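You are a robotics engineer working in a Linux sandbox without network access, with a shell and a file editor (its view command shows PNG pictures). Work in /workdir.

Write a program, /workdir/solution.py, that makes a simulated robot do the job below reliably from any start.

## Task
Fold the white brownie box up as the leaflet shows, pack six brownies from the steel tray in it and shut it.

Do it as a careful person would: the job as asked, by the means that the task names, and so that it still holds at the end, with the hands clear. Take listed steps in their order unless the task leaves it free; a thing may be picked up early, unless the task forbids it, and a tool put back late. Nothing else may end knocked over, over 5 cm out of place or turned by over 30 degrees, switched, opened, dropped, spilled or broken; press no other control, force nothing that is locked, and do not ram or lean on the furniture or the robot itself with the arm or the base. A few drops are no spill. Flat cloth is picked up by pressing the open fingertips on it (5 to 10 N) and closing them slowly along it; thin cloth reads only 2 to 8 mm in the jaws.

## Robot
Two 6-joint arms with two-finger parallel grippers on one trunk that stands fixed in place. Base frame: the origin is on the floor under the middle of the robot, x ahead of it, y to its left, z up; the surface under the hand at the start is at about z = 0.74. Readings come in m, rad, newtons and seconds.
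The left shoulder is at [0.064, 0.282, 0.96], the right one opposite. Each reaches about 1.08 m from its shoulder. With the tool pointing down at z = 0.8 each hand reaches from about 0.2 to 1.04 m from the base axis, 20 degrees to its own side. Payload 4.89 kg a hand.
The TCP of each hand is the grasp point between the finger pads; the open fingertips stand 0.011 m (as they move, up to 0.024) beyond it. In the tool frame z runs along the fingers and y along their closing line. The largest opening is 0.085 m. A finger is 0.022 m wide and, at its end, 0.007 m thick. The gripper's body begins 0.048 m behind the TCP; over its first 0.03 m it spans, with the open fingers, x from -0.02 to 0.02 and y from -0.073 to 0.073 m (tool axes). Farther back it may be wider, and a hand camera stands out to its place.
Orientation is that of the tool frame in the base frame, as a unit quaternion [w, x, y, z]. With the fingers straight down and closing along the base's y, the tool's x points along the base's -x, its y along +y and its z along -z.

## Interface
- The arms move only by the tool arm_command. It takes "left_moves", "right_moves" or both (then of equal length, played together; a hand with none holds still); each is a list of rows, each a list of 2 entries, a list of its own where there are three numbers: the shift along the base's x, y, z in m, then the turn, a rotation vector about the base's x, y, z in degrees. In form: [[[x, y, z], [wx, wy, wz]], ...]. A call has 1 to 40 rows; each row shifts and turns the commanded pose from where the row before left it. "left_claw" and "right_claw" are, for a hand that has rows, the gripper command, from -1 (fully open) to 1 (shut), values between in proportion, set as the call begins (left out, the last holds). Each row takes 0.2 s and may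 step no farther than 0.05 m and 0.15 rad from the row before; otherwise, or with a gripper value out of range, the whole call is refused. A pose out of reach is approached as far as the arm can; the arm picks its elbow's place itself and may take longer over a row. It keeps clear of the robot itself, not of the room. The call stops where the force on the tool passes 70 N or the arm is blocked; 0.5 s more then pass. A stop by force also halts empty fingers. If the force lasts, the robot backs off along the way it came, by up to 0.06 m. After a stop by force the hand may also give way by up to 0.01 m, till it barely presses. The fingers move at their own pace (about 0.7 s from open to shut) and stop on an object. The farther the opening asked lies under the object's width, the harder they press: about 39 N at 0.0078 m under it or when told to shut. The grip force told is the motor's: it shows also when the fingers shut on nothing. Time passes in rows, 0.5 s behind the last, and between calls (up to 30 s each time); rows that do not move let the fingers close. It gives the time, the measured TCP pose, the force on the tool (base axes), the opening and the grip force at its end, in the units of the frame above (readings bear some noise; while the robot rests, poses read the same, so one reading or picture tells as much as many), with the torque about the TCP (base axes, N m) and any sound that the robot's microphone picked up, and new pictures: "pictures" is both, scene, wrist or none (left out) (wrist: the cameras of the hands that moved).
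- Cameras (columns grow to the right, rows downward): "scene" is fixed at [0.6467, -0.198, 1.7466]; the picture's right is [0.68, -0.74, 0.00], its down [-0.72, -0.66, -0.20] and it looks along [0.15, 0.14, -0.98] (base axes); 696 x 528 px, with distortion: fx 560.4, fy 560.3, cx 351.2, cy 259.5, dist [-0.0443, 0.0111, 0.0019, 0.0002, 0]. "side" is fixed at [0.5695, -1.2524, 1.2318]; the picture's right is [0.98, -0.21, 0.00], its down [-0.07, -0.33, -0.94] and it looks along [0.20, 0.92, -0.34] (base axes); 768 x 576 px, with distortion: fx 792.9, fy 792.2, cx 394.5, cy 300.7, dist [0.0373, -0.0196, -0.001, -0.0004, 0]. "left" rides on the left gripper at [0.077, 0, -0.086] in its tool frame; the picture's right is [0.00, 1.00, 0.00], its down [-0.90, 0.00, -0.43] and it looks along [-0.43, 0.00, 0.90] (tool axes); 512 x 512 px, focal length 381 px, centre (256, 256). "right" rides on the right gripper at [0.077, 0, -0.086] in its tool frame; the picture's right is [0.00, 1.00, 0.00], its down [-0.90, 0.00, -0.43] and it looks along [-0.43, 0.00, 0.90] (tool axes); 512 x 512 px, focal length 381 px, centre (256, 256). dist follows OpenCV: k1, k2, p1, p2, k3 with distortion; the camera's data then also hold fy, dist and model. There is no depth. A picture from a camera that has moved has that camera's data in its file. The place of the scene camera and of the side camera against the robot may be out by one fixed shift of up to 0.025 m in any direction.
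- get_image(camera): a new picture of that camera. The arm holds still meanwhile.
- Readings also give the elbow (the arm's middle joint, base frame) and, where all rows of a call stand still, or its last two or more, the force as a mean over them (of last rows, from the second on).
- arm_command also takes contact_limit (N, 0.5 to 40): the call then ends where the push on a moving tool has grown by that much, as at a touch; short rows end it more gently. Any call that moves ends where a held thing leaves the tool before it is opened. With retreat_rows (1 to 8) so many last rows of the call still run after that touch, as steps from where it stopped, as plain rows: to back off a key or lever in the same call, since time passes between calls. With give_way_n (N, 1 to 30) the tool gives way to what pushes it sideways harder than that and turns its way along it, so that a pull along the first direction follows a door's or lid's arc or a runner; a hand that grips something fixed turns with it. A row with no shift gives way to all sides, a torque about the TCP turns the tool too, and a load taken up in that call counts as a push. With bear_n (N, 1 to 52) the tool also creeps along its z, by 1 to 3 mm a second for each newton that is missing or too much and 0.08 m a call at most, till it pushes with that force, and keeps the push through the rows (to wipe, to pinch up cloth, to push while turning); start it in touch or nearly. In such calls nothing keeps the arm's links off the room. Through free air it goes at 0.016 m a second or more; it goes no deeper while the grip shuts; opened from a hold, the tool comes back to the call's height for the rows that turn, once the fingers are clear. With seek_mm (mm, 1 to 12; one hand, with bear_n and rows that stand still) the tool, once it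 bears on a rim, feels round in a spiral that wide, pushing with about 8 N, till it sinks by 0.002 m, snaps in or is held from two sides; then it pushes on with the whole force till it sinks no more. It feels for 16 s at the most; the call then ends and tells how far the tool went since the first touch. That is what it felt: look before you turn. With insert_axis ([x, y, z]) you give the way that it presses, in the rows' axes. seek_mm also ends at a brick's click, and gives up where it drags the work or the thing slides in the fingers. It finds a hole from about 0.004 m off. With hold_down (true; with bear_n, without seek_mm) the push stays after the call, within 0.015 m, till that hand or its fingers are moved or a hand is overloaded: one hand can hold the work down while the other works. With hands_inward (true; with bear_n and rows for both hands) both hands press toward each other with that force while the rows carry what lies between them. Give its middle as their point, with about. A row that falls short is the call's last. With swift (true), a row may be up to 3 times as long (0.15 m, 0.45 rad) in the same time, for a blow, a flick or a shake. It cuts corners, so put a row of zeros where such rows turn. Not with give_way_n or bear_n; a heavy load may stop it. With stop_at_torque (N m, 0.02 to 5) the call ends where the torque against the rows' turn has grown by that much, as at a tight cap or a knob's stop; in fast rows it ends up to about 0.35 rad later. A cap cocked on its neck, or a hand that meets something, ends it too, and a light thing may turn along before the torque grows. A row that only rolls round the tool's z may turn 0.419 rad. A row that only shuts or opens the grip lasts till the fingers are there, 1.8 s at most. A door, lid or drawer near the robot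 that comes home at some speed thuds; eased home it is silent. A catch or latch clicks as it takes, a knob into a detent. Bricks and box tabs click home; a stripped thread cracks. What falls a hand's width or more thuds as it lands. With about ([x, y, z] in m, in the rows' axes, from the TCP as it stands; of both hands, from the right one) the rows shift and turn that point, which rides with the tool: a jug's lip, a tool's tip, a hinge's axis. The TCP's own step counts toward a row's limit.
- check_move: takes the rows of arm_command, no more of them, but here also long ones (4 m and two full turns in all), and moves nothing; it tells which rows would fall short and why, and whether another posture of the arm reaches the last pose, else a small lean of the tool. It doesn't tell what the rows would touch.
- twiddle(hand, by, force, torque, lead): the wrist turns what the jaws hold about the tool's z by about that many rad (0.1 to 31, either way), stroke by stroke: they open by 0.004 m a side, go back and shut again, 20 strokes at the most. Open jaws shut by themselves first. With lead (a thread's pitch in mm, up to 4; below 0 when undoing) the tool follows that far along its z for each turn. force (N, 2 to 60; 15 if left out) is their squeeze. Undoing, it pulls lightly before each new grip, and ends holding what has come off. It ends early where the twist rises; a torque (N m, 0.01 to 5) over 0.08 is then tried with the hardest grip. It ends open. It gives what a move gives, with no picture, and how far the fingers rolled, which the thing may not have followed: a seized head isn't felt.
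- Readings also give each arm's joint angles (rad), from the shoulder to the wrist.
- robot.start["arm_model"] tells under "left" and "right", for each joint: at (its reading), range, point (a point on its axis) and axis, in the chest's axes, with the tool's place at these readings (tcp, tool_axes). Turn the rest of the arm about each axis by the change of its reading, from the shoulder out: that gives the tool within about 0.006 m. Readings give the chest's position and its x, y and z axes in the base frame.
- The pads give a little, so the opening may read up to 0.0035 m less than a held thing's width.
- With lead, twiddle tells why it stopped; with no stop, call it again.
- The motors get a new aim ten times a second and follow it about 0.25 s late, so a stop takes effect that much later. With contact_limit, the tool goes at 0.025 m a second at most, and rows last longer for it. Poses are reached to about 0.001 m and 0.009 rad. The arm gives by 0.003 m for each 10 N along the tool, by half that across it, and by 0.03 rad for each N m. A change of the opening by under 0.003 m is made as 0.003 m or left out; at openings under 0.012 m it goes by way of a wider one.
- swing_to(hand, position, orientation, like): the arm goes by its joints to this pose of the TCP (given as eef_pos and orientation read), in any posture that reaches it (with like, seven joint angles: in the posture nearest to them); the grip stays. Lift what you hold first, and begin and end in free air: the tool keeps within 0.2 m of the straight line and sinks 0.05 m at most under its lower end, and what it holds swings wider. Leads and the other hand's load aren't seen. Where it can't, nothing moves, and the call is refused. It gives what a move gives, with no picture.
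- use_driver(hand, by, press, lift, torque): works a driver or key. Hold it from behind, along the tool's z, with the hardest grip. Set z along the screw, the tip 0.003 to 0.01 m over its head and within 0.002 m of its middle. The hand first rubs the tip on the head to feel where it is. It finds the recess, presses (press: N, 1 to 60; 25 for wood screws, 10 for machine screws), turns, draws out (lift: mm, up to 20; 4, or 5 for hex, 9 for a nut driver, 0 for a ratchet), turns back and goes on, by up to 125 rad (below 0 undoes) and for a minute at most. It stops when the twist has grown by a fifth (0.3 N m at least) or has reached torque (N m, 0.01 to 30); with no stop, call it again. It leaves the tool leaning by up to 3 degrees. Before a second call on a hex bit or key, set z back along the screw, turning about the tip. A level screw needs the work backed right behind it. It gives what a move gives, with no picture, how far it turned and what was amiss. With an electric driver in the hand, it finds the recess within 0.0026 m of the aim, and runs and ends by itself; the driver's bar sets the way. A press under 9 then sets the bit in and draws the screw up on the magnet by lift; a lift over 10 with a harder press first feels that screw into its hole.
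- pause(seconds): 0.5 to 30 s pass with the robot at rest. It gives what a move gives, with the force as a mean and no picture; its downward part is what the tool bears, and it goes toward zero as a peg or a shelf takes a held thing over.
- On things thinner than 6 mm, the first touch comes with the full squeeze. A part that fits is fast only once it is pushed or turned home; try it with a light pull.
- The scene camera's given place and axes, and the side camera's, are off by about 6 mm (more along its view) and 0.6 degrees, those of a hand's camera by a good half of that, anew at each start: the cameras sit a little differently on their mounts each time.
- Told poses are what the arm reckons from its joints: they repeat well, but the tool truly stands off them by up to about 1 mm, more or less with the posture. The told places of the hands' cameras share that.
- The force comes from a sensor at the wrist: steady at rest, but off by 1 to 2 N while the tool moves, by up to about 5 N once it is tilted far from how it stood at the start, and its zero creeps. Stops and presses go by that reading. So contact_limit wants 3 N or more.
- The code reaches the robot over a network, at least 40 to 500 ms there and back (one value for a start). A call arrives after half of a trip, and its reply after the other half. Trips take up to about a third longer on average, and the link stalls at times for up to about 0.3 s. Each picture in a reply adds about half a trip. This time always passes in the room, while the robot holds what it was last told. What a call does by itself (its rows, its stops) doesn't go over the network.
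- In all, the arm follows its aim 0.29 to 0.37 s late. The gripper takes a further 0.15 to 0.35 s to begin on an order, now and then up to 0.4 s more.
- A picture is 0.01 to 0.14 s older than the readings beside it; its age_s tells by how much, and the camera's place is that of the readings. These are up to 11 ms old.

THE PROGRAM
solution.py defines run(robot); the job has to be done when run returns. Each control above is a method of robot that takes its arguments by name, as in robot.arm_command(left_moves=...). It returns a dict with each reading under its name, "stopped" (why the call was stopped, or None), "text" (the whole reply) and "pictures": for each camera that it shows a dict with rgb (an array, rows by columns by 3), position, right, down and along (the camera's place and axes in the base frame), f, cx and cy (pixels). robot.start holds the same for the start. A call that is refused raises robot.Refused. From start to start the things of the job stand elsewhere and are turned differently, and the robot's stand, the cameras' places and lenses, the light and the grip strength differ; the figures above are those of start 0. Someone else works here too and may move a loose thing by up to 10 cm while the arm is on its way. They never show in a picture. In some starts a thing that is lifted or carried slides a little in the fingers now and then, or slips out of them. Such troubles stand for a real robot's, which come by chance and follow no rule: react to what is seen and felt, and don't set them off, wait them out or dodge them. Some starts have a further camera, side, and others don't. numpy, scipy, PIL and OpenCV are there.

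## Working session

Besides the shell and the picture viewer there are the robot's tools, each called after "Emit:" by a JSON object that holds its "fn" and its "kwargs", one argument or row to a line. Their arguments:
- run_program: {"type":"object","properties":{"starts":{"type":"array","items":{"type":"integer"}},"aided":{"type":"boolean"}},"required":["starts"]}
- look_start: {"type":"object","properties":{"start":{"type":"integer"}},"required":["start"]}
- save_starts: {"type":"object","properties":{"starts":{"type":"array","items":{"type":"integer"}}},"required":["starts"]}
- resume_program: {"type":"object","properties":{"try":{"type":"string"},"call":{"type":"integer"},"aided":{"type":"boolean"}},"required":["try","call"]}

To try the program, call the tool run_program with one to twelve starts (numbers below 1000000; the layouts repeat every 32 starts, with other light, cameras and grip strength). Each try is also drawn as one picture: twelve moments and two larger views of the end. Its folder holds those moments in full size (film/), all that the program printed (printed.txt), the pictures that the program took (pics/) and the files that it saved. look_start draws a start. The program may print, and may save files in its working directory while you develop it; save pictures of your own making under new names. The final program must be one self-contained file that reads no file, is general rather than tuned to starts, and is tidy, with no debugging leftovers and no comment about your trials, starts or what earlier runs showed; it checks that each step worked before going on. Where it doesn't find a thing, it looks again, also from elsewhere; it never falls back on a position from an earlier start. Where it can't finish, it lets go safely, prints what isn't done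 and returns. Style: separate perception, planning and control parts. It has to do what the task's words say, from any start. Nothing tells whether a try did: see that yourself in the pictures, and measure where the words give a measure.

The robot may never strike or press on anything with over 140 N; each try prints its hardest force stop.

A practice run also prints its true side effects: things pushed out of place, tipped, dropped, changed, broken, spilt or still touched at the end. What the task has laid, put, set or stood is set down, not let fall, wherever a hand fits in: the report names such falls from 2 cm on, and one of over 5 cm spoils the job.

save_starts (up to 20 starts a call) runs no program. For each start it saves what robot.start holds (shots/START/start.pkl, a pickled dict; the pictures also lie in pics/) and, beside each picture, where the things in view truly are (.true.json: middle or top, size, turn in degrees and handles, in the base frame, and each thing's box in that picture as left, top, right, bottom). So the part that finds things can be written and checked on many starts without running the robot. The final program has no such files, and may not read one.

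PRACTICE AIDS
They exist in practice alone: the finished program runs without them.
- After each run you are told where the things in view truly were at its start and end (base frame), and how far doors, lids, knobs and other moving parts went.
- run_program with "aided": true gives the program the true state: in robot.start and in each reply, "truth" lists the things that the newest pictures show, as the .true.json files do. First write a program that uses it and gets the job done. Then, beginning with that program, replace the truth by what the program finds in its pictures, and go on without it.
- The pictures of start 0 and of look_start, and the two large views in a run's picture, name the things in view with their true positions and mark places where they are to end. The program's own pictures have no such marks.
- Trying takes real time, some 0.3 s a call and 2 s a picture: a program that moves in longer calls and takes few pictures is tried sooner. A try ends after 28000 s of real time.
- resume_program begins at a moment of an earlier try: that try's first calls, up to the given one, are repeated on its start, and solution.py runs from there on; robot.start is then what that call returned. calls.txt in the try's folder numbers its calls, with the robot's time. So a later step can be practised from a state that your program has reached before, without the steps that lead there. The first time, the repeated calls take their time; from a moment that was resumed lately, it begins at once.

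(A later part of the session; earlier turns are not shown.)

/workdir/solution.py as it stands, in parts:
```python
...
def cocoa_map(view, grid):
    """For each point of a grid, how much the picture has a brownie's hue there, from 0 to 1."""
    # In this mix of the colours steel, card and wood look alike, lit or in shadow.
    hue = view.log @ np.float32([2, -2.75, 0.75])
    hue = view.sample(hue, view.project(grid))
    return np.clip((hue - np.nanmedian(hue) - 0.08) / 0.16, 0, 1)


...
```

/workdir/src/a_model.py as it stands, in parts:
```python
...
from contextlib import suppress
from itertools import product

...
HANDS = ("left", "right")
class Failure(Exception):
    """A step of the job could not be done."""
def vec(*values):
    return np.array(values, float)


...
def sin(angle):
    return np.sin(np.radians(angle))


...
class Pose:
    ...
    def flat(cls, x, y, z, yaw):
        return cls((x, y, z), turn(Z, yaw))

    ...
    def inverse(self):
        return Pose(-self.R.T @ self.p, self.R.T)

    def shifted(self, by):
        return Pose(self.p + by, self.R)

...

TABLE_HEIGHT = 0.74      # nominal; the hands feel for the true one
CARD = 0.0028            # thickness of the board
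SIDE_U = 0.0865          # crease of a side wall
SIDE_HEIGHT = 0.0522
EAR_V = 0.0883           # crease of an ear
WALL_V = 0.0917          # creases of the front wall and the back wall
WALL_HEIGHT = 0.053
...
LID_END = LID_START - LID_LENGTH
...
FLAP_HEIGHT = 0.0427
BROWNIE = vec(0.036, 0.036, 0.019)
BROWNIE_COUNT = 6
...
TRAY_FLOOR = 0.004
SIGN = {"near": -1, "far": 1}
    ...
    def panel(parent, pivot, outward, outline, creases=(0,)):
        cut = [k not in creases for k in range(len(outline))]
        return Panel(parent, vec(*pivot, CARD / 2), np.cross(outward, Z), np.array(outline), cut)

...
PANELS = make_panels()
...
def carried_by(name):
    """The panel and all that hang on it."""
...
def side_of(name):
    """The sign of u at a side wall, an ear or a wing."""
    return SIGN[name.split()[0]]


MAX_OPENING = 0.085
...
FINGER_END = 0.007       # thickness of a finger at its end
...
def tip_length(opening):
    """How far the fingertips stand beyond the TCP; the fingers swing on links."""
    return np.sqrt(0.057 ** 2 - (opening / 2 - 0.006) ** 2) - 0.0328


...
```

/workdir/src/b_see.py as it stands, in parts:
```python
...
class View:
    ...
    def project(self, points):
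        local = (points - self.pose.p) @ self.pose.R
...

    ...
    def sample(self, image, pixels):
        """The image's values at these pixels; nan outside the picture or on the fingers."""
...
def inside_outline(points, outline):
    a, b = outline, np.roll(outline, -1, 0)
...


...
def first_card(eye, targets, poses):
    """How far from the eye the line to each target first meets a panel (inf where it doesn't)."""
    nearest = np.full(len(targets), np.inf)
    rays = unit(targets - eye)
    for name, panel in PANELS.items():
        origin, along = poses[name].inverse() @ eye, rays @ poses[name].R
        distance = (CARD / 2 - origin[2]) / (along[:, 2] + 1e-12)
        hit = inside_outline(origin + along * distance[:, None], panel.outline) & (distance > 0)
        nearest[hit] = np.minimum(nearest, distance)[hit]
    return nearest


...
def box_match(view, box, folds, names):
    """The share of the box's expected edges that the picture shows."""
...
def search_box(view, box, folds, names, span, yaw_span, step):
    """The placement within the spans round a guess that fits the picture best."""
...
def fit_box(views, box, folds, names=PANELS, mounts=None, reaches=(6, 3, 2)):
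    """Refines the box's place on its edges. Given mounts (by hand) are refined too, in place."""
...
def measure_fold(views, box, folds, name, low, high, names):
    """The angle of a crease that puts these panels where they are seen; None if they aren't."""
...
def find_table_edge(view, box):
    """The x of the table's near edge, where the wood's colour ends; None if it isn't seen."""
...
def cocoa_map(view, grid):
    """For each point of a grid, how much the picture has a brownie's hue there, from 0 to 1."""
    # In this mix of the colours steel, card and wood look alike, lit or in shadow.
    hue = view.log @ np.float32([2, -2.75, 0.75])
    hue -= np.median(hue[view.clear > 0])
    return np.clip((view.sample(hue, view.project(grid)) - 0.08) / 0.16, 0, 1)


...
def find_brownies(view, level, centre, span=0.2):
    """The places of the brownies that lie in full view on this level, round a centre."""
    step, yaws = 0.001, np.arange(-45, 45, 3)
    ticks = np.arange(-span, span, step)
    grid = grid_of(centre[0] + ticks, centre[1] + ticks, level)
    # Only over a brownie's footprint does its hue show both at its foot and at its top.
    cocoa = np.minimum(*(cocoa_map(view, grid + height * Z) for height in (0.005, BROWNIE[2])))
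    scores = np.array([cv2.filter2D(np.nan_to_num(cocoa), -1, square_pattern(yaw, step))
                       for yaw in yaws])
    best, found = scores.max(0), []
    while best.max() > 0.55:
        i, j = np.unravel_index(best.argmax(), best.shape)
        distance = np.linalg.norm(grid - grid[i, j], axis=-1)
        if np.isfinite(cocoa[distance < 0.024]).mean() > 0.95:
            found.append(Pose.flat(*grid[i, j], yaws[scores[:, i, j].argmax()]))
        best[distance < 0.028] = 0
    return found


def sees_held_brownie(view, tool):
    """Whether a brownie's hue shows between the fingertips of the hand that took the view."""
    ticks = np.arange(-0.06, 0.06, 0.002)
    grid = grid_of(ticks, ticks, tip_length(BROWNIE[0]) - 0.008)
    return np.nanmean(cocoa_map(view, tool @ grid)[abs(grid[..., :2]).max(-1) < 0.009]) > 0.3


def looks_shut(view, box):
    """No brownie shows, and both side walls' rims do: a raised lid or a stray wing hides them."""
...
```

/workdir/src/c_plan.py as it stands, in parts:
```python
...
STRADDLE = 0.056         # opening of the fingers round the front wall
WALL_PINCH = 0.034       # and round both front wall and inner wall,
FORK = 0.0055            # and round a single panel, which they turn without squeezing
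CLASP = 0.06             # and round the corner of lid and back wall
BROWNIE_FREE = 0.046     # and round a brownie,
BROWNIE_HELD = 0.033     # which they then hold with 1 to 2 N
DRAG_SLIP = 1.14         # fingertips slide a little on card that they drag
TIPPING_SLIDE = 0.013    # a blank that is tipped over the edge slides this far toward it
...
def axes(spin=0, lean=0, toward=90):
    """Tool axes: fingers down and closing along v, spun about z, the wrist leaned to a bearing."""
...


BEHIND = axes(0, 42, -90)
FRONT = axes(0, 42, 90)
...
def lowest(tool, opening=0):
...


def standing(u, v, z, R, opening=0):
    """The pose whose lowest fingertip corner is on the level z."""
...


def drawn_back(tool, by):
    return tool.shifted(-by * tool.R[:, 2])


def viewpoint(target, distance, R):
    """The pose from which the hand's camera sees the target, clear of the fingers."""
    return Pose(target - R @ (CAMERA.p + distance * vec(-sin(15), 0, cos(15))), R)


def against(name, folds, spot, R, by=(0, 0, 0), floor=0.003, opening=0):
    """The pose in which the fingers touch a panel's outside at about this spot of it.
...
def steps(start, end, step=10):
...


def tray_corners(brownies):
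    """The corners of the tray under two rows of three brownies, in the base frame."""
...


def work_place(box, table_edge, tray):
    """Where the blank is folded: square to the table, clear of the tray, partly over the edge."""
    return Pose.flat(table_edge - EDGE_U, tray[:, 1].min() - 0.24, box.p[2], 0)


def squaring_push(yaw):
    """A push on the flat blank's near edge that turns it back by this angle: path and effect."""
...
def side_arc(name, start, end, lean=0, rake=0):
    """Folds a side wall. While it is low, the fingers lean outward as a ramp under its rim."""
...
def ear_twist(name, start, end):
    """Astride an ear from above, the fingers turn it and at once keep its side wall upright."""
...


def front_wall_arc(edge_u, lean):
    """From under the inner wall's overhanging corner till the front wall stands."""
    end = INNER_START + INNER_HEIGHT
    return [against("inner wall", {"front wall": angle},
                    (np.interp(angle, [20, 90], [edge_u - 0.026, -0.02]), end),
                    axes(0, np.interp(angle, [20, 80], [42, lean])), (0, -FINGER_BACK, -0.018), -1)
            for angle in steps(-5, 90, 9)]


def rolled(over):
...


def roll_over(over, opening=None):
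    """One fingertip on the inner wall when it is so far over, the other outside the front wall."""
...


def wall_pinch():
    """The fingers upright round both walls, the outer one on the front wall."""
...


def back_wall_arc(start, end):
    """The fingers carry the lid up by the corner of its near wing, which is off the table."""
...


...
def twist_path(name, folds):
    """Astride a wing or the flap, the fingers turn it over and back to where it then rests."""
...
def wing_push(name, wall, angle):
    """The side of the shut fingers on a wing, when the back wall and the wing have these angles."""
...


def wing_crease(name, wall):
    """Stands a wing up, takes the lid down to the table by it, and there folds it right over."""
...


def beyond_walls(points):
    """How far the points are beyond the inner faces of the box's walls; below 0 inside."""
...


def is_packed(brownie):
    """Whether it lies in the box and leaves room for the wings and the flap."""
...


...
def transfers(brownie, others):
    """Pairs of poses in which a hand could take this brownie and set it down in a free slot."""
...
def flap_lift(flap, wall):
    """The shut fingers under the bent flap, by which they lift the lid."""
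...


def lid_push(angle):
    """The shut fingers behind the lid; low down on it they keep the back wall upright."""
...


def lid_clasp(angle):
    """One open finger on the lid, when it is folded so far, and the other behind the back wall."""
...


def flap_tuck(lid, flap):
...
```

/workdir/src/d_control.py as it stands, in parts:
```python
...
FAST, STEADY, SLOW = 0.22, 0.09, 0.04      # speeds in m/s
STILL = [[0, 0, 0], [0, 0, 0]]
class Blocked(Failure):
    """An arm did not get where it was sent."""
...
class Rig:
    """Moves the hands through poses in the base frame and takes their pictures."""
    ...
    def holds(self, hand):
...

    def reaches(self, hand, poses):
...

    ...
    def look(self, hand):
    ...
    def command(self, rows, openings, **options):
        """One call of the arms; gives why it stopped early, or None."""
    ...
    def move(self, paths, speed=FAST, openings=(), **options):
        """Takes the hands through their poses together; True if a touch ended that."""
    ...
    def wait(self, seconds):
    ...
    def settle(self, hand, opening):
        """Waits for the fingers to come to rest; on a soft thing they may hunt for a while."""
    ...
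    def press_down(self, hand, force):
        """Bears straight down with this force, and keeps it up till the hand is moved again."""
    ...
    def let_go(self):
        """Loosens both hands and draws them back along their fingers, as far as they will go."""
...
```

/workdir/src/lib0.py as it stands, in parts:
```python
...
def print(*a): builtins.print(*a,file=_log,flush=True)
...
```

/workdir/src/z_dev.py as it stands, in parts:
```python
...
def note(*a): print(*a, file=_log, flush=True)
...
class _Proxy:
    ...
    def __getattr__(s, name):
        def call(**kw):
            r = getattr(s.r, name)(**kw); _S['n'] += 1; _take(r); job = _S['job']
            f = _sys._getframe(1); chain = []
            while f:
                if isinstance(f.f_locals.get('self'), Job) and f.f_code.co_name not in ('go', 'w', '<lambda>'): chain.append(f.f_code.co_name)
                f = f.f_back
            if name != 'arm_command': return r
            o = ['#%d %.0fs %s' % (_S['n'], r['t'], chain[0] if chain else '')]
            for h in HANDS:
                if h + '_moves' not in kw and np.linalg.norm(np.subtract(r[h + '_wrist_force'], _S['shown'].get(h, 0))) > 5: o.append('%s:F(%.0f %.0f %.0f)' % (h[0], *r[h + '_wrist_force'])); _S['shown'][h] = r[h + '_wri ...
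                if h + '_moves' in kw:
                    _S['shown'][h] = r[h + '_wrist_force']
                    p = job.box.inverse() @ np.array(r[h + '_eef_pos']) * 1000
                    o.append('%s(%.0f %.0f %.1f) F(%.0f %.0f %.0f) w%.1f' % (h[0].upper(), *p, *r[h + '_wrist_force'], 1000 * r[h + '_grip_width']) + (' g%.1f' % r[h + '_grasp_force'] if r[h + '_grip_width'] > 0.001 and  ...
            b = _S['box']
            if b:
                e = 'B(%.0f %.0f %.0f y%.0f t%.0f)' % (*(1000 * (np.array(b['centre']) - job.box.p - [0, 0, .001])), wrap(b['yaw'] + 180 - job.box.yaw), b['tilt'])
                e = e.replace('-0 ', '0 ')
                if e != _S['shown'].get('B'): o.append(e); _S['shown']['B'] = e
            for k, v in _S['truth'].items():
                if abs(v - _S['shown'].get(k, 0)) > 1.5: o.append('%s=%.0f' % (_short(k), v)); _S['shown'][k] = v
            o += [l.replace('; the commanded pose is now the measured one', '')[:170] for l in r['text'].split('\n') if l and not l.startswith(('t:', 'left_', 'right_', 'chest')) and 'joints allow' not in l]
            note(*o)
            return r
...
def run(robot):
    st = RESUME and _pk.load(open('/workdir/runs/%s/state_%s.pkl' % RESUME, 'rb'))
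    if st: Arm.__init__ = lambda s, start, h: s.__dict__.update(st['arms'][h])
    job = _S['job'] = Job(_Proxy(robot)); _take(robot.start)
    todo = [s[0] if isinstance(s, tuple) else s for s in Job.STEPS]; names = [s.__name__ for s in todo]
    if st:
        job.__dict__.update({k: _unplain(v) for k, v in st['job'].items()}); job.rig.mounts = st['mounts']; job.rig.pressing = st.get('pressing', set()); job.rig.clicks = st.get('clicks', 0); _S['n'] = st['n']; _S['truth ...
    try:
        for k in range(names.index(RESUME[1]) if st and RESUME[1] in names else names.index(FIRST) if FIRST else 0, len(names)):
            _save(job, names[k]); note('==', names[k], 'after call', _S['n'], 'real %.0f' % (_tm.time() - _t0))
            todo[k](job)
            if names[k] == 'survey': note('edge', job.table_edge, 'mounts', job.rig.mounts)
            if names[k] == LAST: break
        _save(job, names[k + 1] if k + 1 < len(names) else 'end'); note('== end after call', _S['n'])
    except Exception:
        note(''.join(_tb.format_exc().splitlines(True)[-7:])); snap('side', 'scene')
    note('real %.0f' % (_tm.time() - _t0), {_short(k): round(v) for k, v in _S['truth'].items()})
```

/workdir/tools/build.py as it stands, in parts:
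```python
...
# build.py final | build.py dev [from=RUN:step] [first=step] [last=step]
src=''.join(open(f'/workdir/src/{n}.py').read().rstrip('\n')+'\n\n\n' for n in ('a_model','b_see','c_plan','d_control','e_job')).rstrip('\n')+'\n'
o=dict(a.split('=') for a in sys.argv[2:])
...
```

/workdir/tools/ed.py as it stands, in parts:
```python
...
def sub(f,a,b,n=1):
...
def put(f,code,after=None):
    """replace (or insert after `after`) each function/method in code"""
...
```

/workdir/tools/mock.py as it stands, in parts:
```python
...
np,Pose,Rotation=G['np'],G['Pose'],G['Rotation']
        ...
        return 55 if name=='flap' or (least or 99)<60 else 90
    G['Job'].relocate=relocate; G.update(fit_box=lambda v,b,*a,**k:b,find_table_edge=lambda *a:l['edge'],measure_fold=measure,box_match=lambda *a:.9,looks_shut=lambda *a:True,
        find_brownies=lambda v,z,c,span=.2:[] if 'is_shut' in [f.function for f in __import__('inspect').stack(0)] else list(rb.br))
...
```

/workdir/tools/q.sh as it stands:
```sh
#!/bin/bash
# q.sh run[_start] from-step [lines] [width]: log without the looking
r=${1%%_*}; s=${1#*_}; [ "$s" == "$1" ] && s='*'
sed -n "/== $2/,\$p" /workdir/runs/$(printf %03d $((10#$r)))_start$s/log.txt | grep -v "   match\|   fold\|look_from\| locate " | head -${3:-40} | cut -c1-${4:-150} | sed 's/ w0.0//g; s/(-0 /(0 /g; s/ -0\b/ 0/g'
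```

```bash
cd /workdir && cat > src/e_job.py <<'E'
# ======================================================================================
# The job
# ======================================================================================

TRIES = 3
SETTING_TIME = 4         # seconds for which a crease is held so that it sets
CARRY_HEIGHT = 0.067     # lift that takes a brownie over the walls
GOOD_MATCH = 0.57        # share of the box's edges that a picture has to show
SIDES = [f"{side} side" for side in SIGN]
BACK_EARS = [f"{side} back ear" for side in SIGN]
FRONT_EARS = [f"{side} front ear" for side in SIGN]
LID_PARTS = ["near wing", "far wing", "flap"]
FOLD_RANGES = {"side": (0, 120), "ear": (-60, 110), "wall": (0, 70), "wing": (0, 120),
               "flap": (0, 110)}


class Job:
    """The steps of the job, and what is known of the box: its place and its folds."""

    def __init__(self, robot):
        self.rig = Rig(robot)
        self.box = Pose.flat(*WORK_AREA, TABLE_HEIGHT, 0)
        self.folds = {}
        self.table_edge = self.tray = None

    # ---- moves in the box frame ----

    def go(self, speed=FAST, openings=(), left=None, right=None, **options):
        paths = {hand: [self.box @ pose for pose in path]
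                 for hand, path in zip(HANDS, (left, right)) if path}
        return self.rig.move(paths, speed, openings, **options)

    def here(self, hand):
        return self.box.inverse() @ self.rig.aim[hand]

    def hop(self, hand, goal, height):
        """A path up to this height of the TCP, across, and down to the goal."""
        return [raised_to(self.here(hand), height), raised_to(goal, height), goal]

    def rise(self, hand, height, speed=FAST):
        self.go(speed, **{hand: [raised_to(self.here(hand), height)]})

    def descend(self, hand, goal, height, opening=0):
        """Hops over the goal and goes down to it, feeling its way wherever card could be."""
        clear = 0.012 + (WALL_HEIGHT if self.folds else CARD)
        above = goal.shifted(max(0.012, clear - lowest(goal, opening)) * Z)
        self.go(openings={hand: opening}, **{hand: self.hop(hand, above, height)})
        if self.go(SLOW, contact_limit=12, **{hand: [goal]}):
            raise Blocked(f"something is in the {hand} hand's way")

    def within_reach(self, hand, choices):
        """The first of these paths that the hand can follow."""
        for path in choices:
            if self.rig.reaches(hand, [self.box @ pose for pose in path]):
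                return path
        raise Failure(f"the work is out of the {hand} hand's reach")

    def left_over(self, u, v, least_lean=30):
        """The left hand standing on the card here, leaned out of the right one's way."""
        poses = (standing(u, v, CARD, axes(toward - 90, lean, toward))
                 for lean in range(least_lean, 46, 5) for toward in (105, 120, 135))
        return self.within_reach("left", ([pose, pose.shifted(0.07 * Z)] for pose in poses))[0]

    def pin(self, hand, pose, height, gap=0.004, force=30):
        """Pins the box to the table with the shut fingers at this pose, unless they do already."""
        if hand not in self.rig.pressing or distance(self.here(hand), pose) > 0.015:
            self.descend(hand, pose.shifted(gap * Z), height)
            self.rig.press_down(hand, force)

    def park_left(self):
        self.go(left=self.hop("left", Pose(vec(0, 0.34, 0.22), axes()), 0.14))

    # ---- looking and checking ----

    def refit(self, view, loose=(), span=0, yaw_span=0):
        """Finds the box in a view by all but its loose panels; False if it isn't there.

        It is sought close to where it was, or within the spans if they are given.
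        """
        unknown = ["floor"] + [name for other in loose for name in carried_by(other)]
        if "inner wall" in self.folds:
            unknown += FRONT_EARS
        model = self.folds, [name for name in PANELS if name not in unknown]
        rough = search_box(view, self.box, *model, span, yaw_span, 0.01) if span else self.box
        guesses = rough, search_box(view, rough, *model, 0.016, 4, 0.004)
        fits = [fit_box([view], guess, *model) for guess in guesses]
        matches = [box_match(view, fit, *model) for fit in fits]
        if max(matches) < GOOD_MATCH:
            return False
        self.box = fits[np.argmax(matches)]
        return True

    def relocate(self, view, loose=()):
        """Finds the box in a view, also if it has been moved; False if it isn't there."""
        return self.refit(view, loose) or self.refit(view, loose, 0.15, 40)

    def look_from(self, hand, target, standoff):
        """A view of this point, with the hand upright if the arm is long enough for that."""
        yaw = self.box.yaw
        poses = ([viewpoint(target, standoff, axes(-yaw, lean, 150 - yaw))]
                 for lean in (0, 10, 20, 30))
        self.go(openings={hand: MAX_OPENING}, **{hand: self.within_reach(hand, poses)})
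        return self.rig.look(hand)

    def locate(self, loose=(), v=-0.08):
        """Looks at the box from above, from several places if need be, and gives the view."""
        self.rise("right", 0.095 if self.folds else 0.04)
        for standoff, shift in ((0.4, 0), (0.47, 0.07), (0.47, -0.05), (0.47, 0.16)):
            view = self.look_from("right", (v + shift) * V, standoff)
            if self.relocate(view, loose):
                return view
        raise Failure("the box is lost from sight")

    def measure(self, loose):
        """Finds the box, and from two sides the folds of the loose panels."""
        v = -0.2 if "back wall" in loose else -0.08
        views = [self.locate(loose, v), self.look_from("right", vec(0.11, v, 0), 0.36)]
        for name in loose:
            names = [name, "lid"] if name == "back wall" else [name]
            low, high = FOLD_RANGES[name.split()[-1]]
            angle = measure_fold(views, self.box, self.folds, name, low, high, names)
            self.folds[name] = self.folds.get(name, low) if angle is None else angle

    def fold(self, names, least, action, loose=()):
        """Works on each of these panels till it is seen to rest at the least angle or more."""
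        for attempt in range(TRIES + 1):
            slack = [name for name in names if self.folds.get(name, 0) < least]
            if not slack:
                return
            if attempt == TRIES:
                raise Failure(f"the {slack[0]} does not stay folded")
            if attempt: note("RETRY", slack)  #DEV
            try:
                for name in slack:
                    action(name)
            except Blocked:
                note("RETRY blocked")  #DEV
                self.rig.let_go()
            self.measure([*loose, *names])

    def do(self, step):
        """Does a step, and begins it anew after a fresh look if a hand is blocked."""
        for _ in range(TRIES - 1):
            try:
                return step(self)
            except Blocked:
                note("RETRY step", _tb.format_exc()[-90:])  #DEV
                self.rig.let_go()
                self.park_left()
                self.locate()
        return step(self)

    # ---- finding things ----

    def find_blank(self):
        """Finds the flat box and gives the view that shows it."""
        view, middle = self.rig.view("right", self.rig.reading), self.box
        for x, y in ((0, 0), (0, 0.15), (0, -0.2), (-0.15, 0), (0.1, 0), (0, 0)):
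            if self.refit(view, span=0.24, yaw_span=60):
                return view
            self.box = middle.shifted(vec(x, y, 0))
            view = self.look_from("right", -0.06 * V, 0.44)
        raise Failure("the flat box is not in sight")

    def find_tray(self, guess):
        """Finds the tray, by the brownies on it, at or round this place (base frame)."""
        aim = guess
        for x, y in ((-0.12, 0.05), (0.1, 0.05), (0, 0.15), (0, -0.08), (0, 0)):
            view = self.look_from("left", self.box.inverse() @ aim, 0.38)
            found = find_brownies(view, self.box.p[2] + TRAY_FLOOR, aim, 0.25)
            if len(found) >= BROWNIE_COUNT:
                self.tray = tray_corners(found)
                return
            aim = np.mean([place.p for place in found], 0) if found else guess + vec(x, y, 0)
            aim = aim + vec(0.02, 0.1 * y, 0)
        raise Failure("the tray with the brownies is not in sight")

    def calibrate(self, views):
        """Learns from views of the blank how the hands' cameras sit on their mounts."""
        self.box = fit_box(views, self.box, {}, PANELS, self.rig.mounts, (16, 10, 5, 3, 2))

    def survey(self):
        views = [self.find_blank()]
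        for spin, x in ((80, -0.1), (-80, -0.1), (-80, -0.2), (0, -0.1), (-80, -0.28)):
            before = self.box
            self.rig.move({"right": [viewpoint(before.p + vec(x, -0.08, 0), 0.34, axes(spin))]})
            view = self.rig.look("right")
            self.relocate(view)
            views = views + [view] if distance(self.box, before) < 0.025 else [view]
            if len(views) > 2:
                self.calibrate(views)
                edges = [find_table_edge(view, self.box) for view in views[-2:]]
                if any(edges):
                    self.table_edge = np.mean([edge for edge in edges if edge])
                    break
        else:
            raise Failure("the edge of the table is not in sight")
        self.go(right=[viewpoint(-0.22 * V, 0.34, axes(-self.box.yaw))])
        before = self.box
        view = self.look_from("left", 0.11 * V, 0.28)
        self.relocate(self.rig.look("right"))
        if distance(self.box, before) > 0.006:
            views = [self.rig.look("right")]
        self.calibrate(views + [view])
        self.find_tray(self.box.p + vec(-0.02, 0.33, 0))

    # ---- sliding the box ----

    def drag(self, shift):
        """Slides the box by this shift (base frame) with the fingertips pressed on its floor."""
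        grips = (standing(0.01, -0.065, CARD + 0.002, axes(-self.box.yaw, lean, 200))
                 for lean in (0, 15, 30))
        above, grip = self.within_reach("right", ([pose.shifted(0.04 * Z), pose] for pose in grips))
        self.descend("right", grip, above.p[2])
        self.rig.wipe("right", DRAG_SLIP * shift, 14)
        self.box = self.box.shifted(shift)
        self.locate()

    def square_up(self):
        push, swing = squaring_push(self.box.yaw)
        self.descend("right", push[0], 0.07)
        self.go(SLOW, right=push, contact_limit=8)
        self.box = self.box @ swing
        self.locate()

    def slide_to_edge(self):
        """Lays the blank partly over the table's edge, where fingers get under its panels."""
        goal = work_place(self.box, self.table_edge, self.tray)
        # It needs room to turn, both from the tray and from the edge.
        room = abs(sin(self.box.yaw)) * vec(0.1, -0.04, 0)
        self.drag(goal.p + room + 0.01 * U - self.box.p)
        for _ in range(3 * TRIES):
            shift = goal.p - self.box.p
            if abs(self.box.yaw) > 2:
                self.square_up()
            elif abs(shift[0]) > 0.004 or not -0.008 < shift[1] < 0.025:
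                self.drag(shift)
            else:
                return
        raise Failure("the flat box could not be slid to the table's edge")

    def keep_at_edge(self):
        """Slides the half folded box back to the table's edge if it has been moved away."""
        goal = work_place(self.box, self.table_edge, self.tray).shifted(-TIPPING_SLIDE * U)
        for _ in range(TRIES):
            shift = goal.p - self.box.p
            if abs(shift[0]) > 0.02 or abs(shift[1]) > 0.05:
                self.park_left()
                self.drag(shift)

    def slide_to_tray(self):
        self.park_left()
        self.find_tray(vec(*self.tray.mean(0), self.box.p[2]))
        goal = packing_place(self.box, self.table_edge, self.tray)
        for _ in range(TRIES):
            self.drag(goal.p - self.box.p)
            if distance(goal, self.box) < 0.02:
                return
        raise Failure("the box could not be slid next to the tray")

    # ---- side walls and ears ----

    def lift_far_side(self, name):
        """The left hand tips the blank over the table's edge, so that the right gets under it."""
        if name in self.folds:
            self.park_left()
            self.slide_to_edge()
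        leans = ((30, 0), (30, 42), (25, 42), (20, 45), (15, 45))
        above, beside, ramp, *arc = self.within_reach("right", starmap(far_side_lift, leans))
        tipper = self.left_over(-0.115, 0.06)
        self.go(openings={"left": 0, "right": 0}, right=[above, beside.shifted(0.02 * Z)],
                left=self.hop("left", tipper.shifted(0.015 * Z), 0.08))
        self.go(SLOW, left=[tipper.shifted(vec(0.006, 0, -0.015))], right=[beside])
        self.go(SLOW, left=[self.here("left"), tipper.shifted(vec(0.008, 0, 0.005))], right=[ramp])
        self.box = self.box @ Pose(-TIPPING_SLIDE * U)
        self.pin("left", self.left_over(0, 0.055), 0.06, gap=0.012)
        self.go(STEADY, right=arc)

    def crease_side(self, name):
        """Folds a side wall right over. The near one is off the table and is taken from below."""
        self.keep_at_edge()
        self.pin("left", self.left_over(0, 0.055), 0.1)
        arc = side_arc(name, -10, 140, 33) if name == "near side" else side_arc(name, 45, 140)
        beside = arc[0].shifted(0.016 * side_of(name) * U)
        self.go(openings={"right": 0}, right=self.hop("right", beside.shifted(0.03 * Z), 0.11))
        self.go(STEADY, right=[beside] + arc)
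        self.go(SLOW, right=side_arc(name, 140, 166))
        self.rig.wait(SETTING_TIME)
        self.go(STEADY, right=side_arc(name, 166, 80))

    def raise_sides(self):
        self.fold(["far side"], 35, self.lift_far_side)
        self.fold(SIDES, 88, self.crease_side)

    def twist_ear(self, name):
        self.pin("left", self.left_over(0.005, 0.188, 40), 0.05)
        twist = ear_twist(name, self.folds.get(name, EAR_SPLAY), 153)
        self.descend("right", twist[0], 0.1, 0.035)
        self.rig.grip("right", FORK)
        self.go(STEADY, right=twist)
        self.rig.wait(SETTING_TIME)
        self.go(STEADY, right=ear_twist(name, 153, 92))
        self.rig.grip("right", 0.02)
        self.go(STEADY, right=[self.here("right").shifted(0.045 * Z)])

    def fold_ears(self):
        for ears in (BACK_EARS, FRONT_EARS):
            self.fold(ears, 74, self.twist_ear, SIDES)

    # ---- front wall ----

    def raise_front_wall(self):
        """Stands the front wall up and rolls the inner wall over the ears, down into the box."""
        self.keep_at_edge()
        self.pin("right", standing(0.005, -0.06, CARD, axes(0, 30, -90)), 0.1)
        arc = front_wall_arc(self.table_edge - (self.box @ (0.2 * V))[0])
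        self.go(openings={"left": 0},
                left=self.hop("left", arc[0].shifted(0.025 * V + 0.03 * Z), 0.05))
        self.go(SLOW, left=[arc[0].shifted(0.025 * V)])
        self.go(STEADY, left=arc)
        roll = [roll_over(over, STRADDLE)[0] for over in steps(15, 95)]
        self.go(STEADY, {"left": STRADDLE}, left=roll[:1] * 3)
        self.go(SLOW, left=roll)
        for over in (110, 125, 140):
            pose, opening = roll_over(over)
            self.go(SLOW, {"left": opening}, left=[pose] * 2)
        self.go(SLOW, {"left": WALL_PINCH}, left=[wall_pinch()])
        if not self.rig.holds("left") or self.rig.opening("left") > WALL_PINCH + 0.005:
            raise Blocked("the inner wall does not roll over")

    def squeeze_walls(self):
        """The left hand, astride both walls, squeezes the inner one up to the front wall."""
        if distance(self.here("left"), wall_pinch()) > 0.02:
            self.locate(v=-0.2)
            self.descend("left", wall_pinch().shifted(0.011 * V), 0.1, WALL_PINCH)
        self.rig.grip("left", 0.003)
        self.rig.wait(1)
        self.rig.grip("left", WALL_PINCH)
        self.rise("left", 0.1, STEADY)
        self.go(left=[self.left_over(0, 0.2).shifted(0.08 * Z)])

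    def lock_front_wall(self):
        """Presses the tabs of the inner wall into the floor's slots till both have clicked."""
        self.go(STEADY, right=[self.here("right").shifted(0.02 * Z)])
        self.folds.update(rolled(180), **dict.fromkeys(SIDES + FRONT_EARS, 90))
        for u, force in ((0, 30), (0.045, 36), (-0.02, 42)):
            self.squeeze_walls()
            self.locate()
            top = standing(u, WALL_V - 0.005, WALL_HEIGHT + CARD, axes())
            self.pin("right", top, 0.1, force=force)
            self.go(STEADY, right=[self.here("right").shifted(0.03 * Z)])
            if self.rig.clicks >= 2:
                return
        if not self.rig.clicks:
            raise Failure("the tabs of the inner wall do not click home")

    # ---- back wall, wings and flap ----

    def pin_by_back_wall(self):
        self.pin("left", self.left_over(0.02, -0.035), 0.1, force=38)

    def lift_back_wall(self, _name):
        self.keep_at_edge()
        arc = back_wall_arc(-4, 104)
        beside = arc[0].shifted(-0.03 * V)
        self.go(openings={"right": 0}, right=self.hop("right", beside.shifted(0.06 * Z), 0.11))
        self.pin_by_back_wall()
        self.go(STEADY, right=[beside] + arc + back_wall_arc(104, 24))
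        self.go(right=[self.here("right").shifted(-0.07 * V - 0.02 * U)])

    def raise_back_wall(self):
        self.fold(["back wall"], 20, self.lift_back_wall)

    def twist(self, name):
        """Takes a wing or the flap between the fingers and turns it over and part way back."""
        self.pin_by_back_wall()
        path = twist_path(name, self.folds)
        self.go(openings={"right": 0.05}, right=self.hop("right", drawn_back(path[0], 0.06), 0.2))
        self.go(STEADY, right=path[:1])
        self.rig.grip("right", FORK)
        self.go(STEADY, right=path)
        self.rig.grip("right", 0.016)
        self.go(STEADY, right=[drawn_back(self.here("right"), 0.06)])

    def bend_lid_parts(self):
        self.fold(LID_PARTS, 42, self.twist, ["back wall"])

    def crease_wing(self, name):
        self.pin_by_back_wall()
        crease = wing_crease(name, self.folds["back wall"])
        beside = crease[0].shifted(side_of(name) * 0.01 * U)
        self.go(openings={"right": 0}, right=self.hop("right", beside, 0.18))
        self.go(STEADY, right=crease)
        self.go(STEADY, right=[wing_push(name, 0, angle) for angle in steps(178, 70)])
        self.folds["back wall"] = 0

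    def crease_wings(self):
        self.fold(["far wing", "near wing"], 85, self.crease_wing, ["back wall", "flap"])

    # ---- packing ----

    def brownies_in(self, view, centre, span):
        """The brownies that a view shows round this point; all in the box frame."""
        found = find_brownies(view, self.box.p[2] + TRAY_FLOOR, self.box @ centre, span)
        return [self.box.inverse() @ place for place in found]

    def look_at_brownies(self):
        """The brownies in and round the box, nearest first, from as many places as it takes."""
        tray = self.box.inverse() @ vec(*self.tray.mean(0), self.box.p[2])
        found, box_seen = [], False
        for u, v in ((0.07, 0.12), tray[:2] + (0.04, 0), (0, 0), (0.15, 0.23), (0, 0.25)):
            view = self.look_from("left", vec(u, v, 0), 0.42)
            box_seen = box_seen or self.relocate(view)
            if box_seen:
                found += [place for place in self.brownies_in(view, vec(u, v, 0), 0.25)
                          if all(distance(place, other) > 0.025 for other in found)]
            if len(found) >= BROWNIE_COUNT:
                break
        return sorted(found, key=lambda place: np.linalg.norm(place.p))

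    def plan_transfer(self, brownie, others):
        """Where to take and leave a brownie, and the poses over these; None if there is no way."""
        for poses in transfers(brownie, others):
            poses += tuple(pose.shifted(CARRY_HEIGHT * Z) for pose in poses)
            if self.rig.reaches("left", [self.box @ pose for pose in poses]):
                return poses
        return None

    def has_brownie(self):
        rig = self.rig
        return rig.holds("left") or sees_held_brownie(rig.look("left"), rig.pose("left"))

    def carry(self, take, leave, over_take, over_leave):
        """Takes the gripped brownie over the front wall and sets it down, unless it is lost.

        If something is in the way there, it goes back to where it lay.
        """
        gate = over_leave.shifted(vec(-leave.p[0], 0.06 - leave.p[1], 0))
        for speed, path in ((STEADY, [over_take]), (FAST, [gate, over_leave])):
            self.go(speed, left=path)
            if not self.has_brownie():
                return
        self.go(SLOW, left=[leave], contact_limit=5)
        if distance(self.here("left"), leave) > 0.012:
            self.go(STEADY, left=[over_leave, gate, over_take])
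            self.go(SLOW, left=[take], contact_limit=5)

    def transfer(self, brownie, others):
        """Puts a brownie in the box, unless a close look or a touch shows that it has moved."""
        self.go(left=[self.plan_transfer(brownie, others)[2]])
        seen = [place for place in self.brownies_in(self.rig.look("left"), brownie.p, 0.07)
                if distance(place, brownie) < 0.008]
        plan = seen and self.plan_transfer(seen[0], others)
        if not plan:
            return
        self.rig.grip("left", BROWNIE_FREE)
        self.go(STEADY, left=[plan[0].shifted(0.022 * Z)])
        if not self.go(SLOW, left=[plan[0]], contact_limit=4):
            self.rig.grip("left", BROWNIE_HELD)
            self.rig.settle("left", BROWNIE_HELD)
            self.carry(*plan)
            self.rig.grip("left", BROWNIE_FREE)
        self.rise("left", 0.1)

    def pack(self):
        aside = viewpoint(-0.1 * V, 0.44, axes(0, 20, -90))
        self.go(openings={"right": MAX_OPENING}, right=[aside])
        for _ in range(TRIES * BROWNIE_COUNT):
            brownies = self.look_at_brownies()
            for brownie in brownies:
                others = [other for other in brownies if other is not brownie]
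                if not is_packed(brownie) and self.plan_transfer(brownie, others):
                    self.transfer(brownie, others)
                    break
            else:
                if sum(beyond_walls(brownie.p) < 0 for brownie in brownies) >= BROWNIE_COUNT:
                    return
        raise Failure("not all brownies are in the box")

    # ---- shutting ----

    def brace(self):
        """Puts the left fingers before the front wall, so that the box can't be pushed away."""
        stop = against("front wall", self.folds, (0, WALL_V + 0.03), FRONT, (0, -FINGER_END, 0))
        behind = standing(0, LID_END - FLAP_HEIGHT - 0.02, 0.018, BEHIND)
        self.go(openings={"right": 0, "left": 0}, right=self.hop("right", behind, 0.3),
                left=self.hop("left", stop.shifted(0.015 * V), 0.12))
        self.go(STEADY, left=[stop])

    def lift_lid(self):
        """Swings the lid up by its flap and back, after which it rests off the table."""
        lift = [flap_lift(self.folds["flap"], wall) for wall in steps(0, 102, 6)]
        self.go(STEADY, right=[lift[0].shifted(-0.02 * V)] + lift)
        self.go(STEADY, right=lift[:1:-1])
        self.go(STEADY, right=[self.here("right").shifted(-0.04 * V)])

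    def lower_lid(self):
        """Pushes the back wall upright and the lid down till its wings are in the box."""
        push = [lid_push(angle) for angle in steps(8, 88, 5)]
        self.go(STEADY, right=[push[0].shifted(-0.05 * V)] + push)
        self.go(SLOW, right=[lid_push(angle) for angle in steps(93, 138, 5)])
        self.rig.grip("right", CLASP)
        self.go(SLOW, right=[lid_clasp(angle) for angle in (56, 60, 66)])

    def tuck_flap(self):
        """The left hand holds the flap in while the right lowers it behind the front wall."""
        self.go(STEADY, left=[self.here("left").shifted(0.05 * V + 0.01 * Z)])
        self.go(STEADY, left=self.hop("left", flap_tuck(62, 40), 0.17))
        self.go(SLOW, left=[flap_tuck(66, flap) for flap in steps(60, 112)])
        for lid in (72, 76, 80):
            self.go(SLOW, left=[flap_tuck(lid, 112)], right=[lid_clasp(lid)])
        self.go(SLOW, left=[self.here("left").shifted(0.015 * V + 0.003 * Z)])

    def press_lid(self):
        top = standing(0, 0.06, WALL_HEIGHT + CARD, FRONT)
        self.go(STEADY, left=self.hop("left", top.shifted(0.03 * Z), 0.13))
        self.go(SLOW, left=[top.shifted(-0.002 * Z)], contact_limit=15)
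        self.rig.wait(SETTING_TIME)
        self.go(STEADY, right=[drawn_back(self.here("right"), 0.08)])

    def is_shut(self):
        """Takes both hands away, gives the lid time to spring up, and looks."""
        self.park_left()
        self.rise("right", 0.3)
        self.folds.update(dict.fromkeys(carried_by("back wall") + BACK_EARS, 90))
        self.rig.wait(SETTING_TIME)
        views = (self.look_from("right", u * U, 0.42) for u in (0.015, 0))
        return any(self.relocate(view, LID_PARTS + BACK_EARS) and looks_shut(view, self.box)
                   for view in views)

    def shut(self):
        self.park_left()
        for attempt in range(TRIES):
            self.locate(["back wall"] if attempt else [], 0.03 if attempt else -0.08)
            try:
                self.brace()
                if not attempt:
                    self.lift_lid()
                self.lower_lid()
                self.tuck_flap()
                self.press_lid()
            except Blocked:
                self.rig.let_go()
            if self.is_shut():
                return
            note("RETRY shut")  #DEV
        raise Failure("the lid does not stay shut")

    STEPS = ((survey, "find the blank and the tray"),
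             (slide_to_edge, "slide the blank to the table's edge"),
             (raise_sides, "raise the side walls"),
             (fold_ears, "fold the ears in"),
             (raise_front_wall, "roll the front wall over the ears"),
             (lock_front_wall, "lock the front wall"),
             (raise_back_wall, "raise the back wall"),
             (bend_lid_parts, "bend the lid's flap and wings"),
             (crease_wings, "stand the lid's wings up"),
             (slide_to_tray, "slide the box next to the tray"),
             (pack, "pack the six brownies"),
             (shut, "shut the lid"))


def run(robot):
    job = Job(robot)
    for k, (step, _) in enumerate(Job.STEPS):
        try:
            job.do(step)
        except (Failure, robot.Refused) as trouble:
            job.rig.let_go()
            print(f"Stopped: {trouble}.")
            print(f"Not done: {'; '.join(text for _, text in Job.STEPS[k:])}.")
            return
    print("The box is folded, packed with six brownies and shut.")
E
cat > /tmp/e.py <<'E'
exec(open('/workdir/tools/ed.py').read())
sub('b_see','''    hue -= np.median(hue[view.clear > 0])
    return np.clip((view.sample(hue, view.project(grid)) - 0.08) / 0.16, 0, 1)''','''    hue = view.sample(hue, view.project(grid))
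    return np.clip((hue - np.nanmedian(hue) - 0.08) / 0.16, 0, 1)''')
sub('b_see','tip_length(BROWNIE[0]) - 0.008)','tip_length(BROWNIE[0]) - 0.014)')
sub('b_see','< 0.009]) > 0.3','< 0.009]) > 0.1')
sub('a_model','import product','import product, starmap')
sub('a_model','''

TABLE_HEIGHT = 0.74      # nominal; the hands feel for the true one
''','''

def distance(a, b):
    return np.linalg.norm(a.p - b.p)


TABLE_HEIGHT = 0.74
WORK_AREA = (0.8, -0.15)     # middle of the part of the table that is searched first
''')
sub('b_see','distance = (CARD / 2 - origin[2]) / (along[:, 2] + 1e-12)\n        hit = inside_outline(origin + along * distance[:, None], panel.outline) & (distance > 0)\n        nearest[hit] = np.minimum(nearest, distance)[hit]','length = (CARD / 2 - origin[2]) / (along[:, 2] + 1e-12)\n        hit = inside_outline(origin + along * length[:, None], panel.outline) & (length > 0)\n        nearest[hit] = np.minimum(nearest, length)[hit]')
sub('b_see','distance = np.linalg.norm(grid','radius = np.linalg.norm(grid'); sub('b_see','[distance <','[radius <',0)
sub('c_plan','def viewpoint(target, distance, R)','def viewpoint(target, standoff, R)'); sub('c_plan','CAMERA.p + distance *','CAMERA.p + standoff *')
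put('c_plan','''
def raised_to(tool, height):
    return tool.shifted(max(0, height - tool.p[2]) * Z)
''','drawn_back')
put('c_plan','''
def packing_place(box, table_edge, tray):
    """Where the box is packed and shut: wholly on the table, next to the tray."""
    return Pose((table_edge + 0.1, tray[:, 1].min() - 0.155, box.p[2]))
''','work_place')
sub('c_plan','def front_wall_arc(edge_u, lean)','def front_wall_arc(edge_u)'); sub('c_plan','[42, lean]','[42, 30]')
sub('c_plan','DRAG_SLIP =','EAR_SPLAY = -40          # where the ears rest after their side wall has been folded right over\nDRAG_SLIP =')
put('d_control','''
    def wipe(self, hand, shift, force):
        """Moves a hand by this shift while it bears on what is under it."""
        self.command({hand: [STILL] * 2}, {}, bear_n=force)
        self.move({hand: [self.aim[hand].shifted(shift)]}, STEADY, bear_n=force)
''','settle')
sub('z_dev','            todo[k](job)\n','            job.do(todo[k])\n')
sub('z_dev',"not in ('go', 'w', '<lambda>')","not in ('go', 'w', '<lambda>', 'rise', 'descend')")
E
python3 /tmp/e.py; sed -i "s/G\['Job'\].relocate=relocate/G['Job'].refit=relocate/; s/looks_shut=lambda \*a:True,/looks_shut=lambda *a:True,sees_held_brownie=lambda *a:True,/" tools/mock.py; python3 tools/build.py dev && python3 tools/mock.py $(seq 0 31) 2>&1 | tail -12; cat src/[a-e]*.py | awk 'length>100' | wc -l; tools/q.sh 49_26 raise_sides 12 120 | tail -8
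```

```text
0 t530 ; 1 t542 ; 2 t540 ; 3 t538 ; 4 t541 ; 5 t537 ; 6 t541 ; 7 t542 ; 8 t543 ; 9 t540 ; 10 t540 ; 11 t540 ; 12 t540 ; 13 t544 ; 14 t538 ; 15 t541 ; 16 t540 ; 17 t538 ; 18 t538 ; 19 t544 ; 20 t541 ; 21 t539 ; 22 t544 ; 23 t538 ; 24 t540 ; 25 t543 ; 26 t544 ; 27 t539 ; 28 t538 ; 29 t537 ; 30 t539 ; 31 t536 ; 

18
#46 87s pin L(-3 66 51.3) F(0 0 1) B(2 1 7 y1 t10)
#47 88s pin L(-3 66 39.0) F(0 -1 1) B(1 1 7 y1 t10)
#48 90s pin L(-3 66 25.4) F(-2 -1 21) B(-1 0 1 y0 t1) fs=19
#49 91s pin L(-3 66 24.2) F(-5 0 30) B(-1 0 0 y0 t0) fs=23
#50 95s lift_far_side R(131 -48 45.4) F(1 0 1) fs=51
#56 103s crease_side R(-167 -44 19.4) F(0 0 0)
#57 108s crease_side R(-66 -44 52.7) F(-8 -1 6) B(1 1 0 y1 t0) nbe=-6 ns=138 nfe=-6
#58 109s crease_side R(-57 -44 41.2) F(-8 -2 18) B(2 1 0 y2 t0) nbe=-64 ns=158 nfe=-64
```

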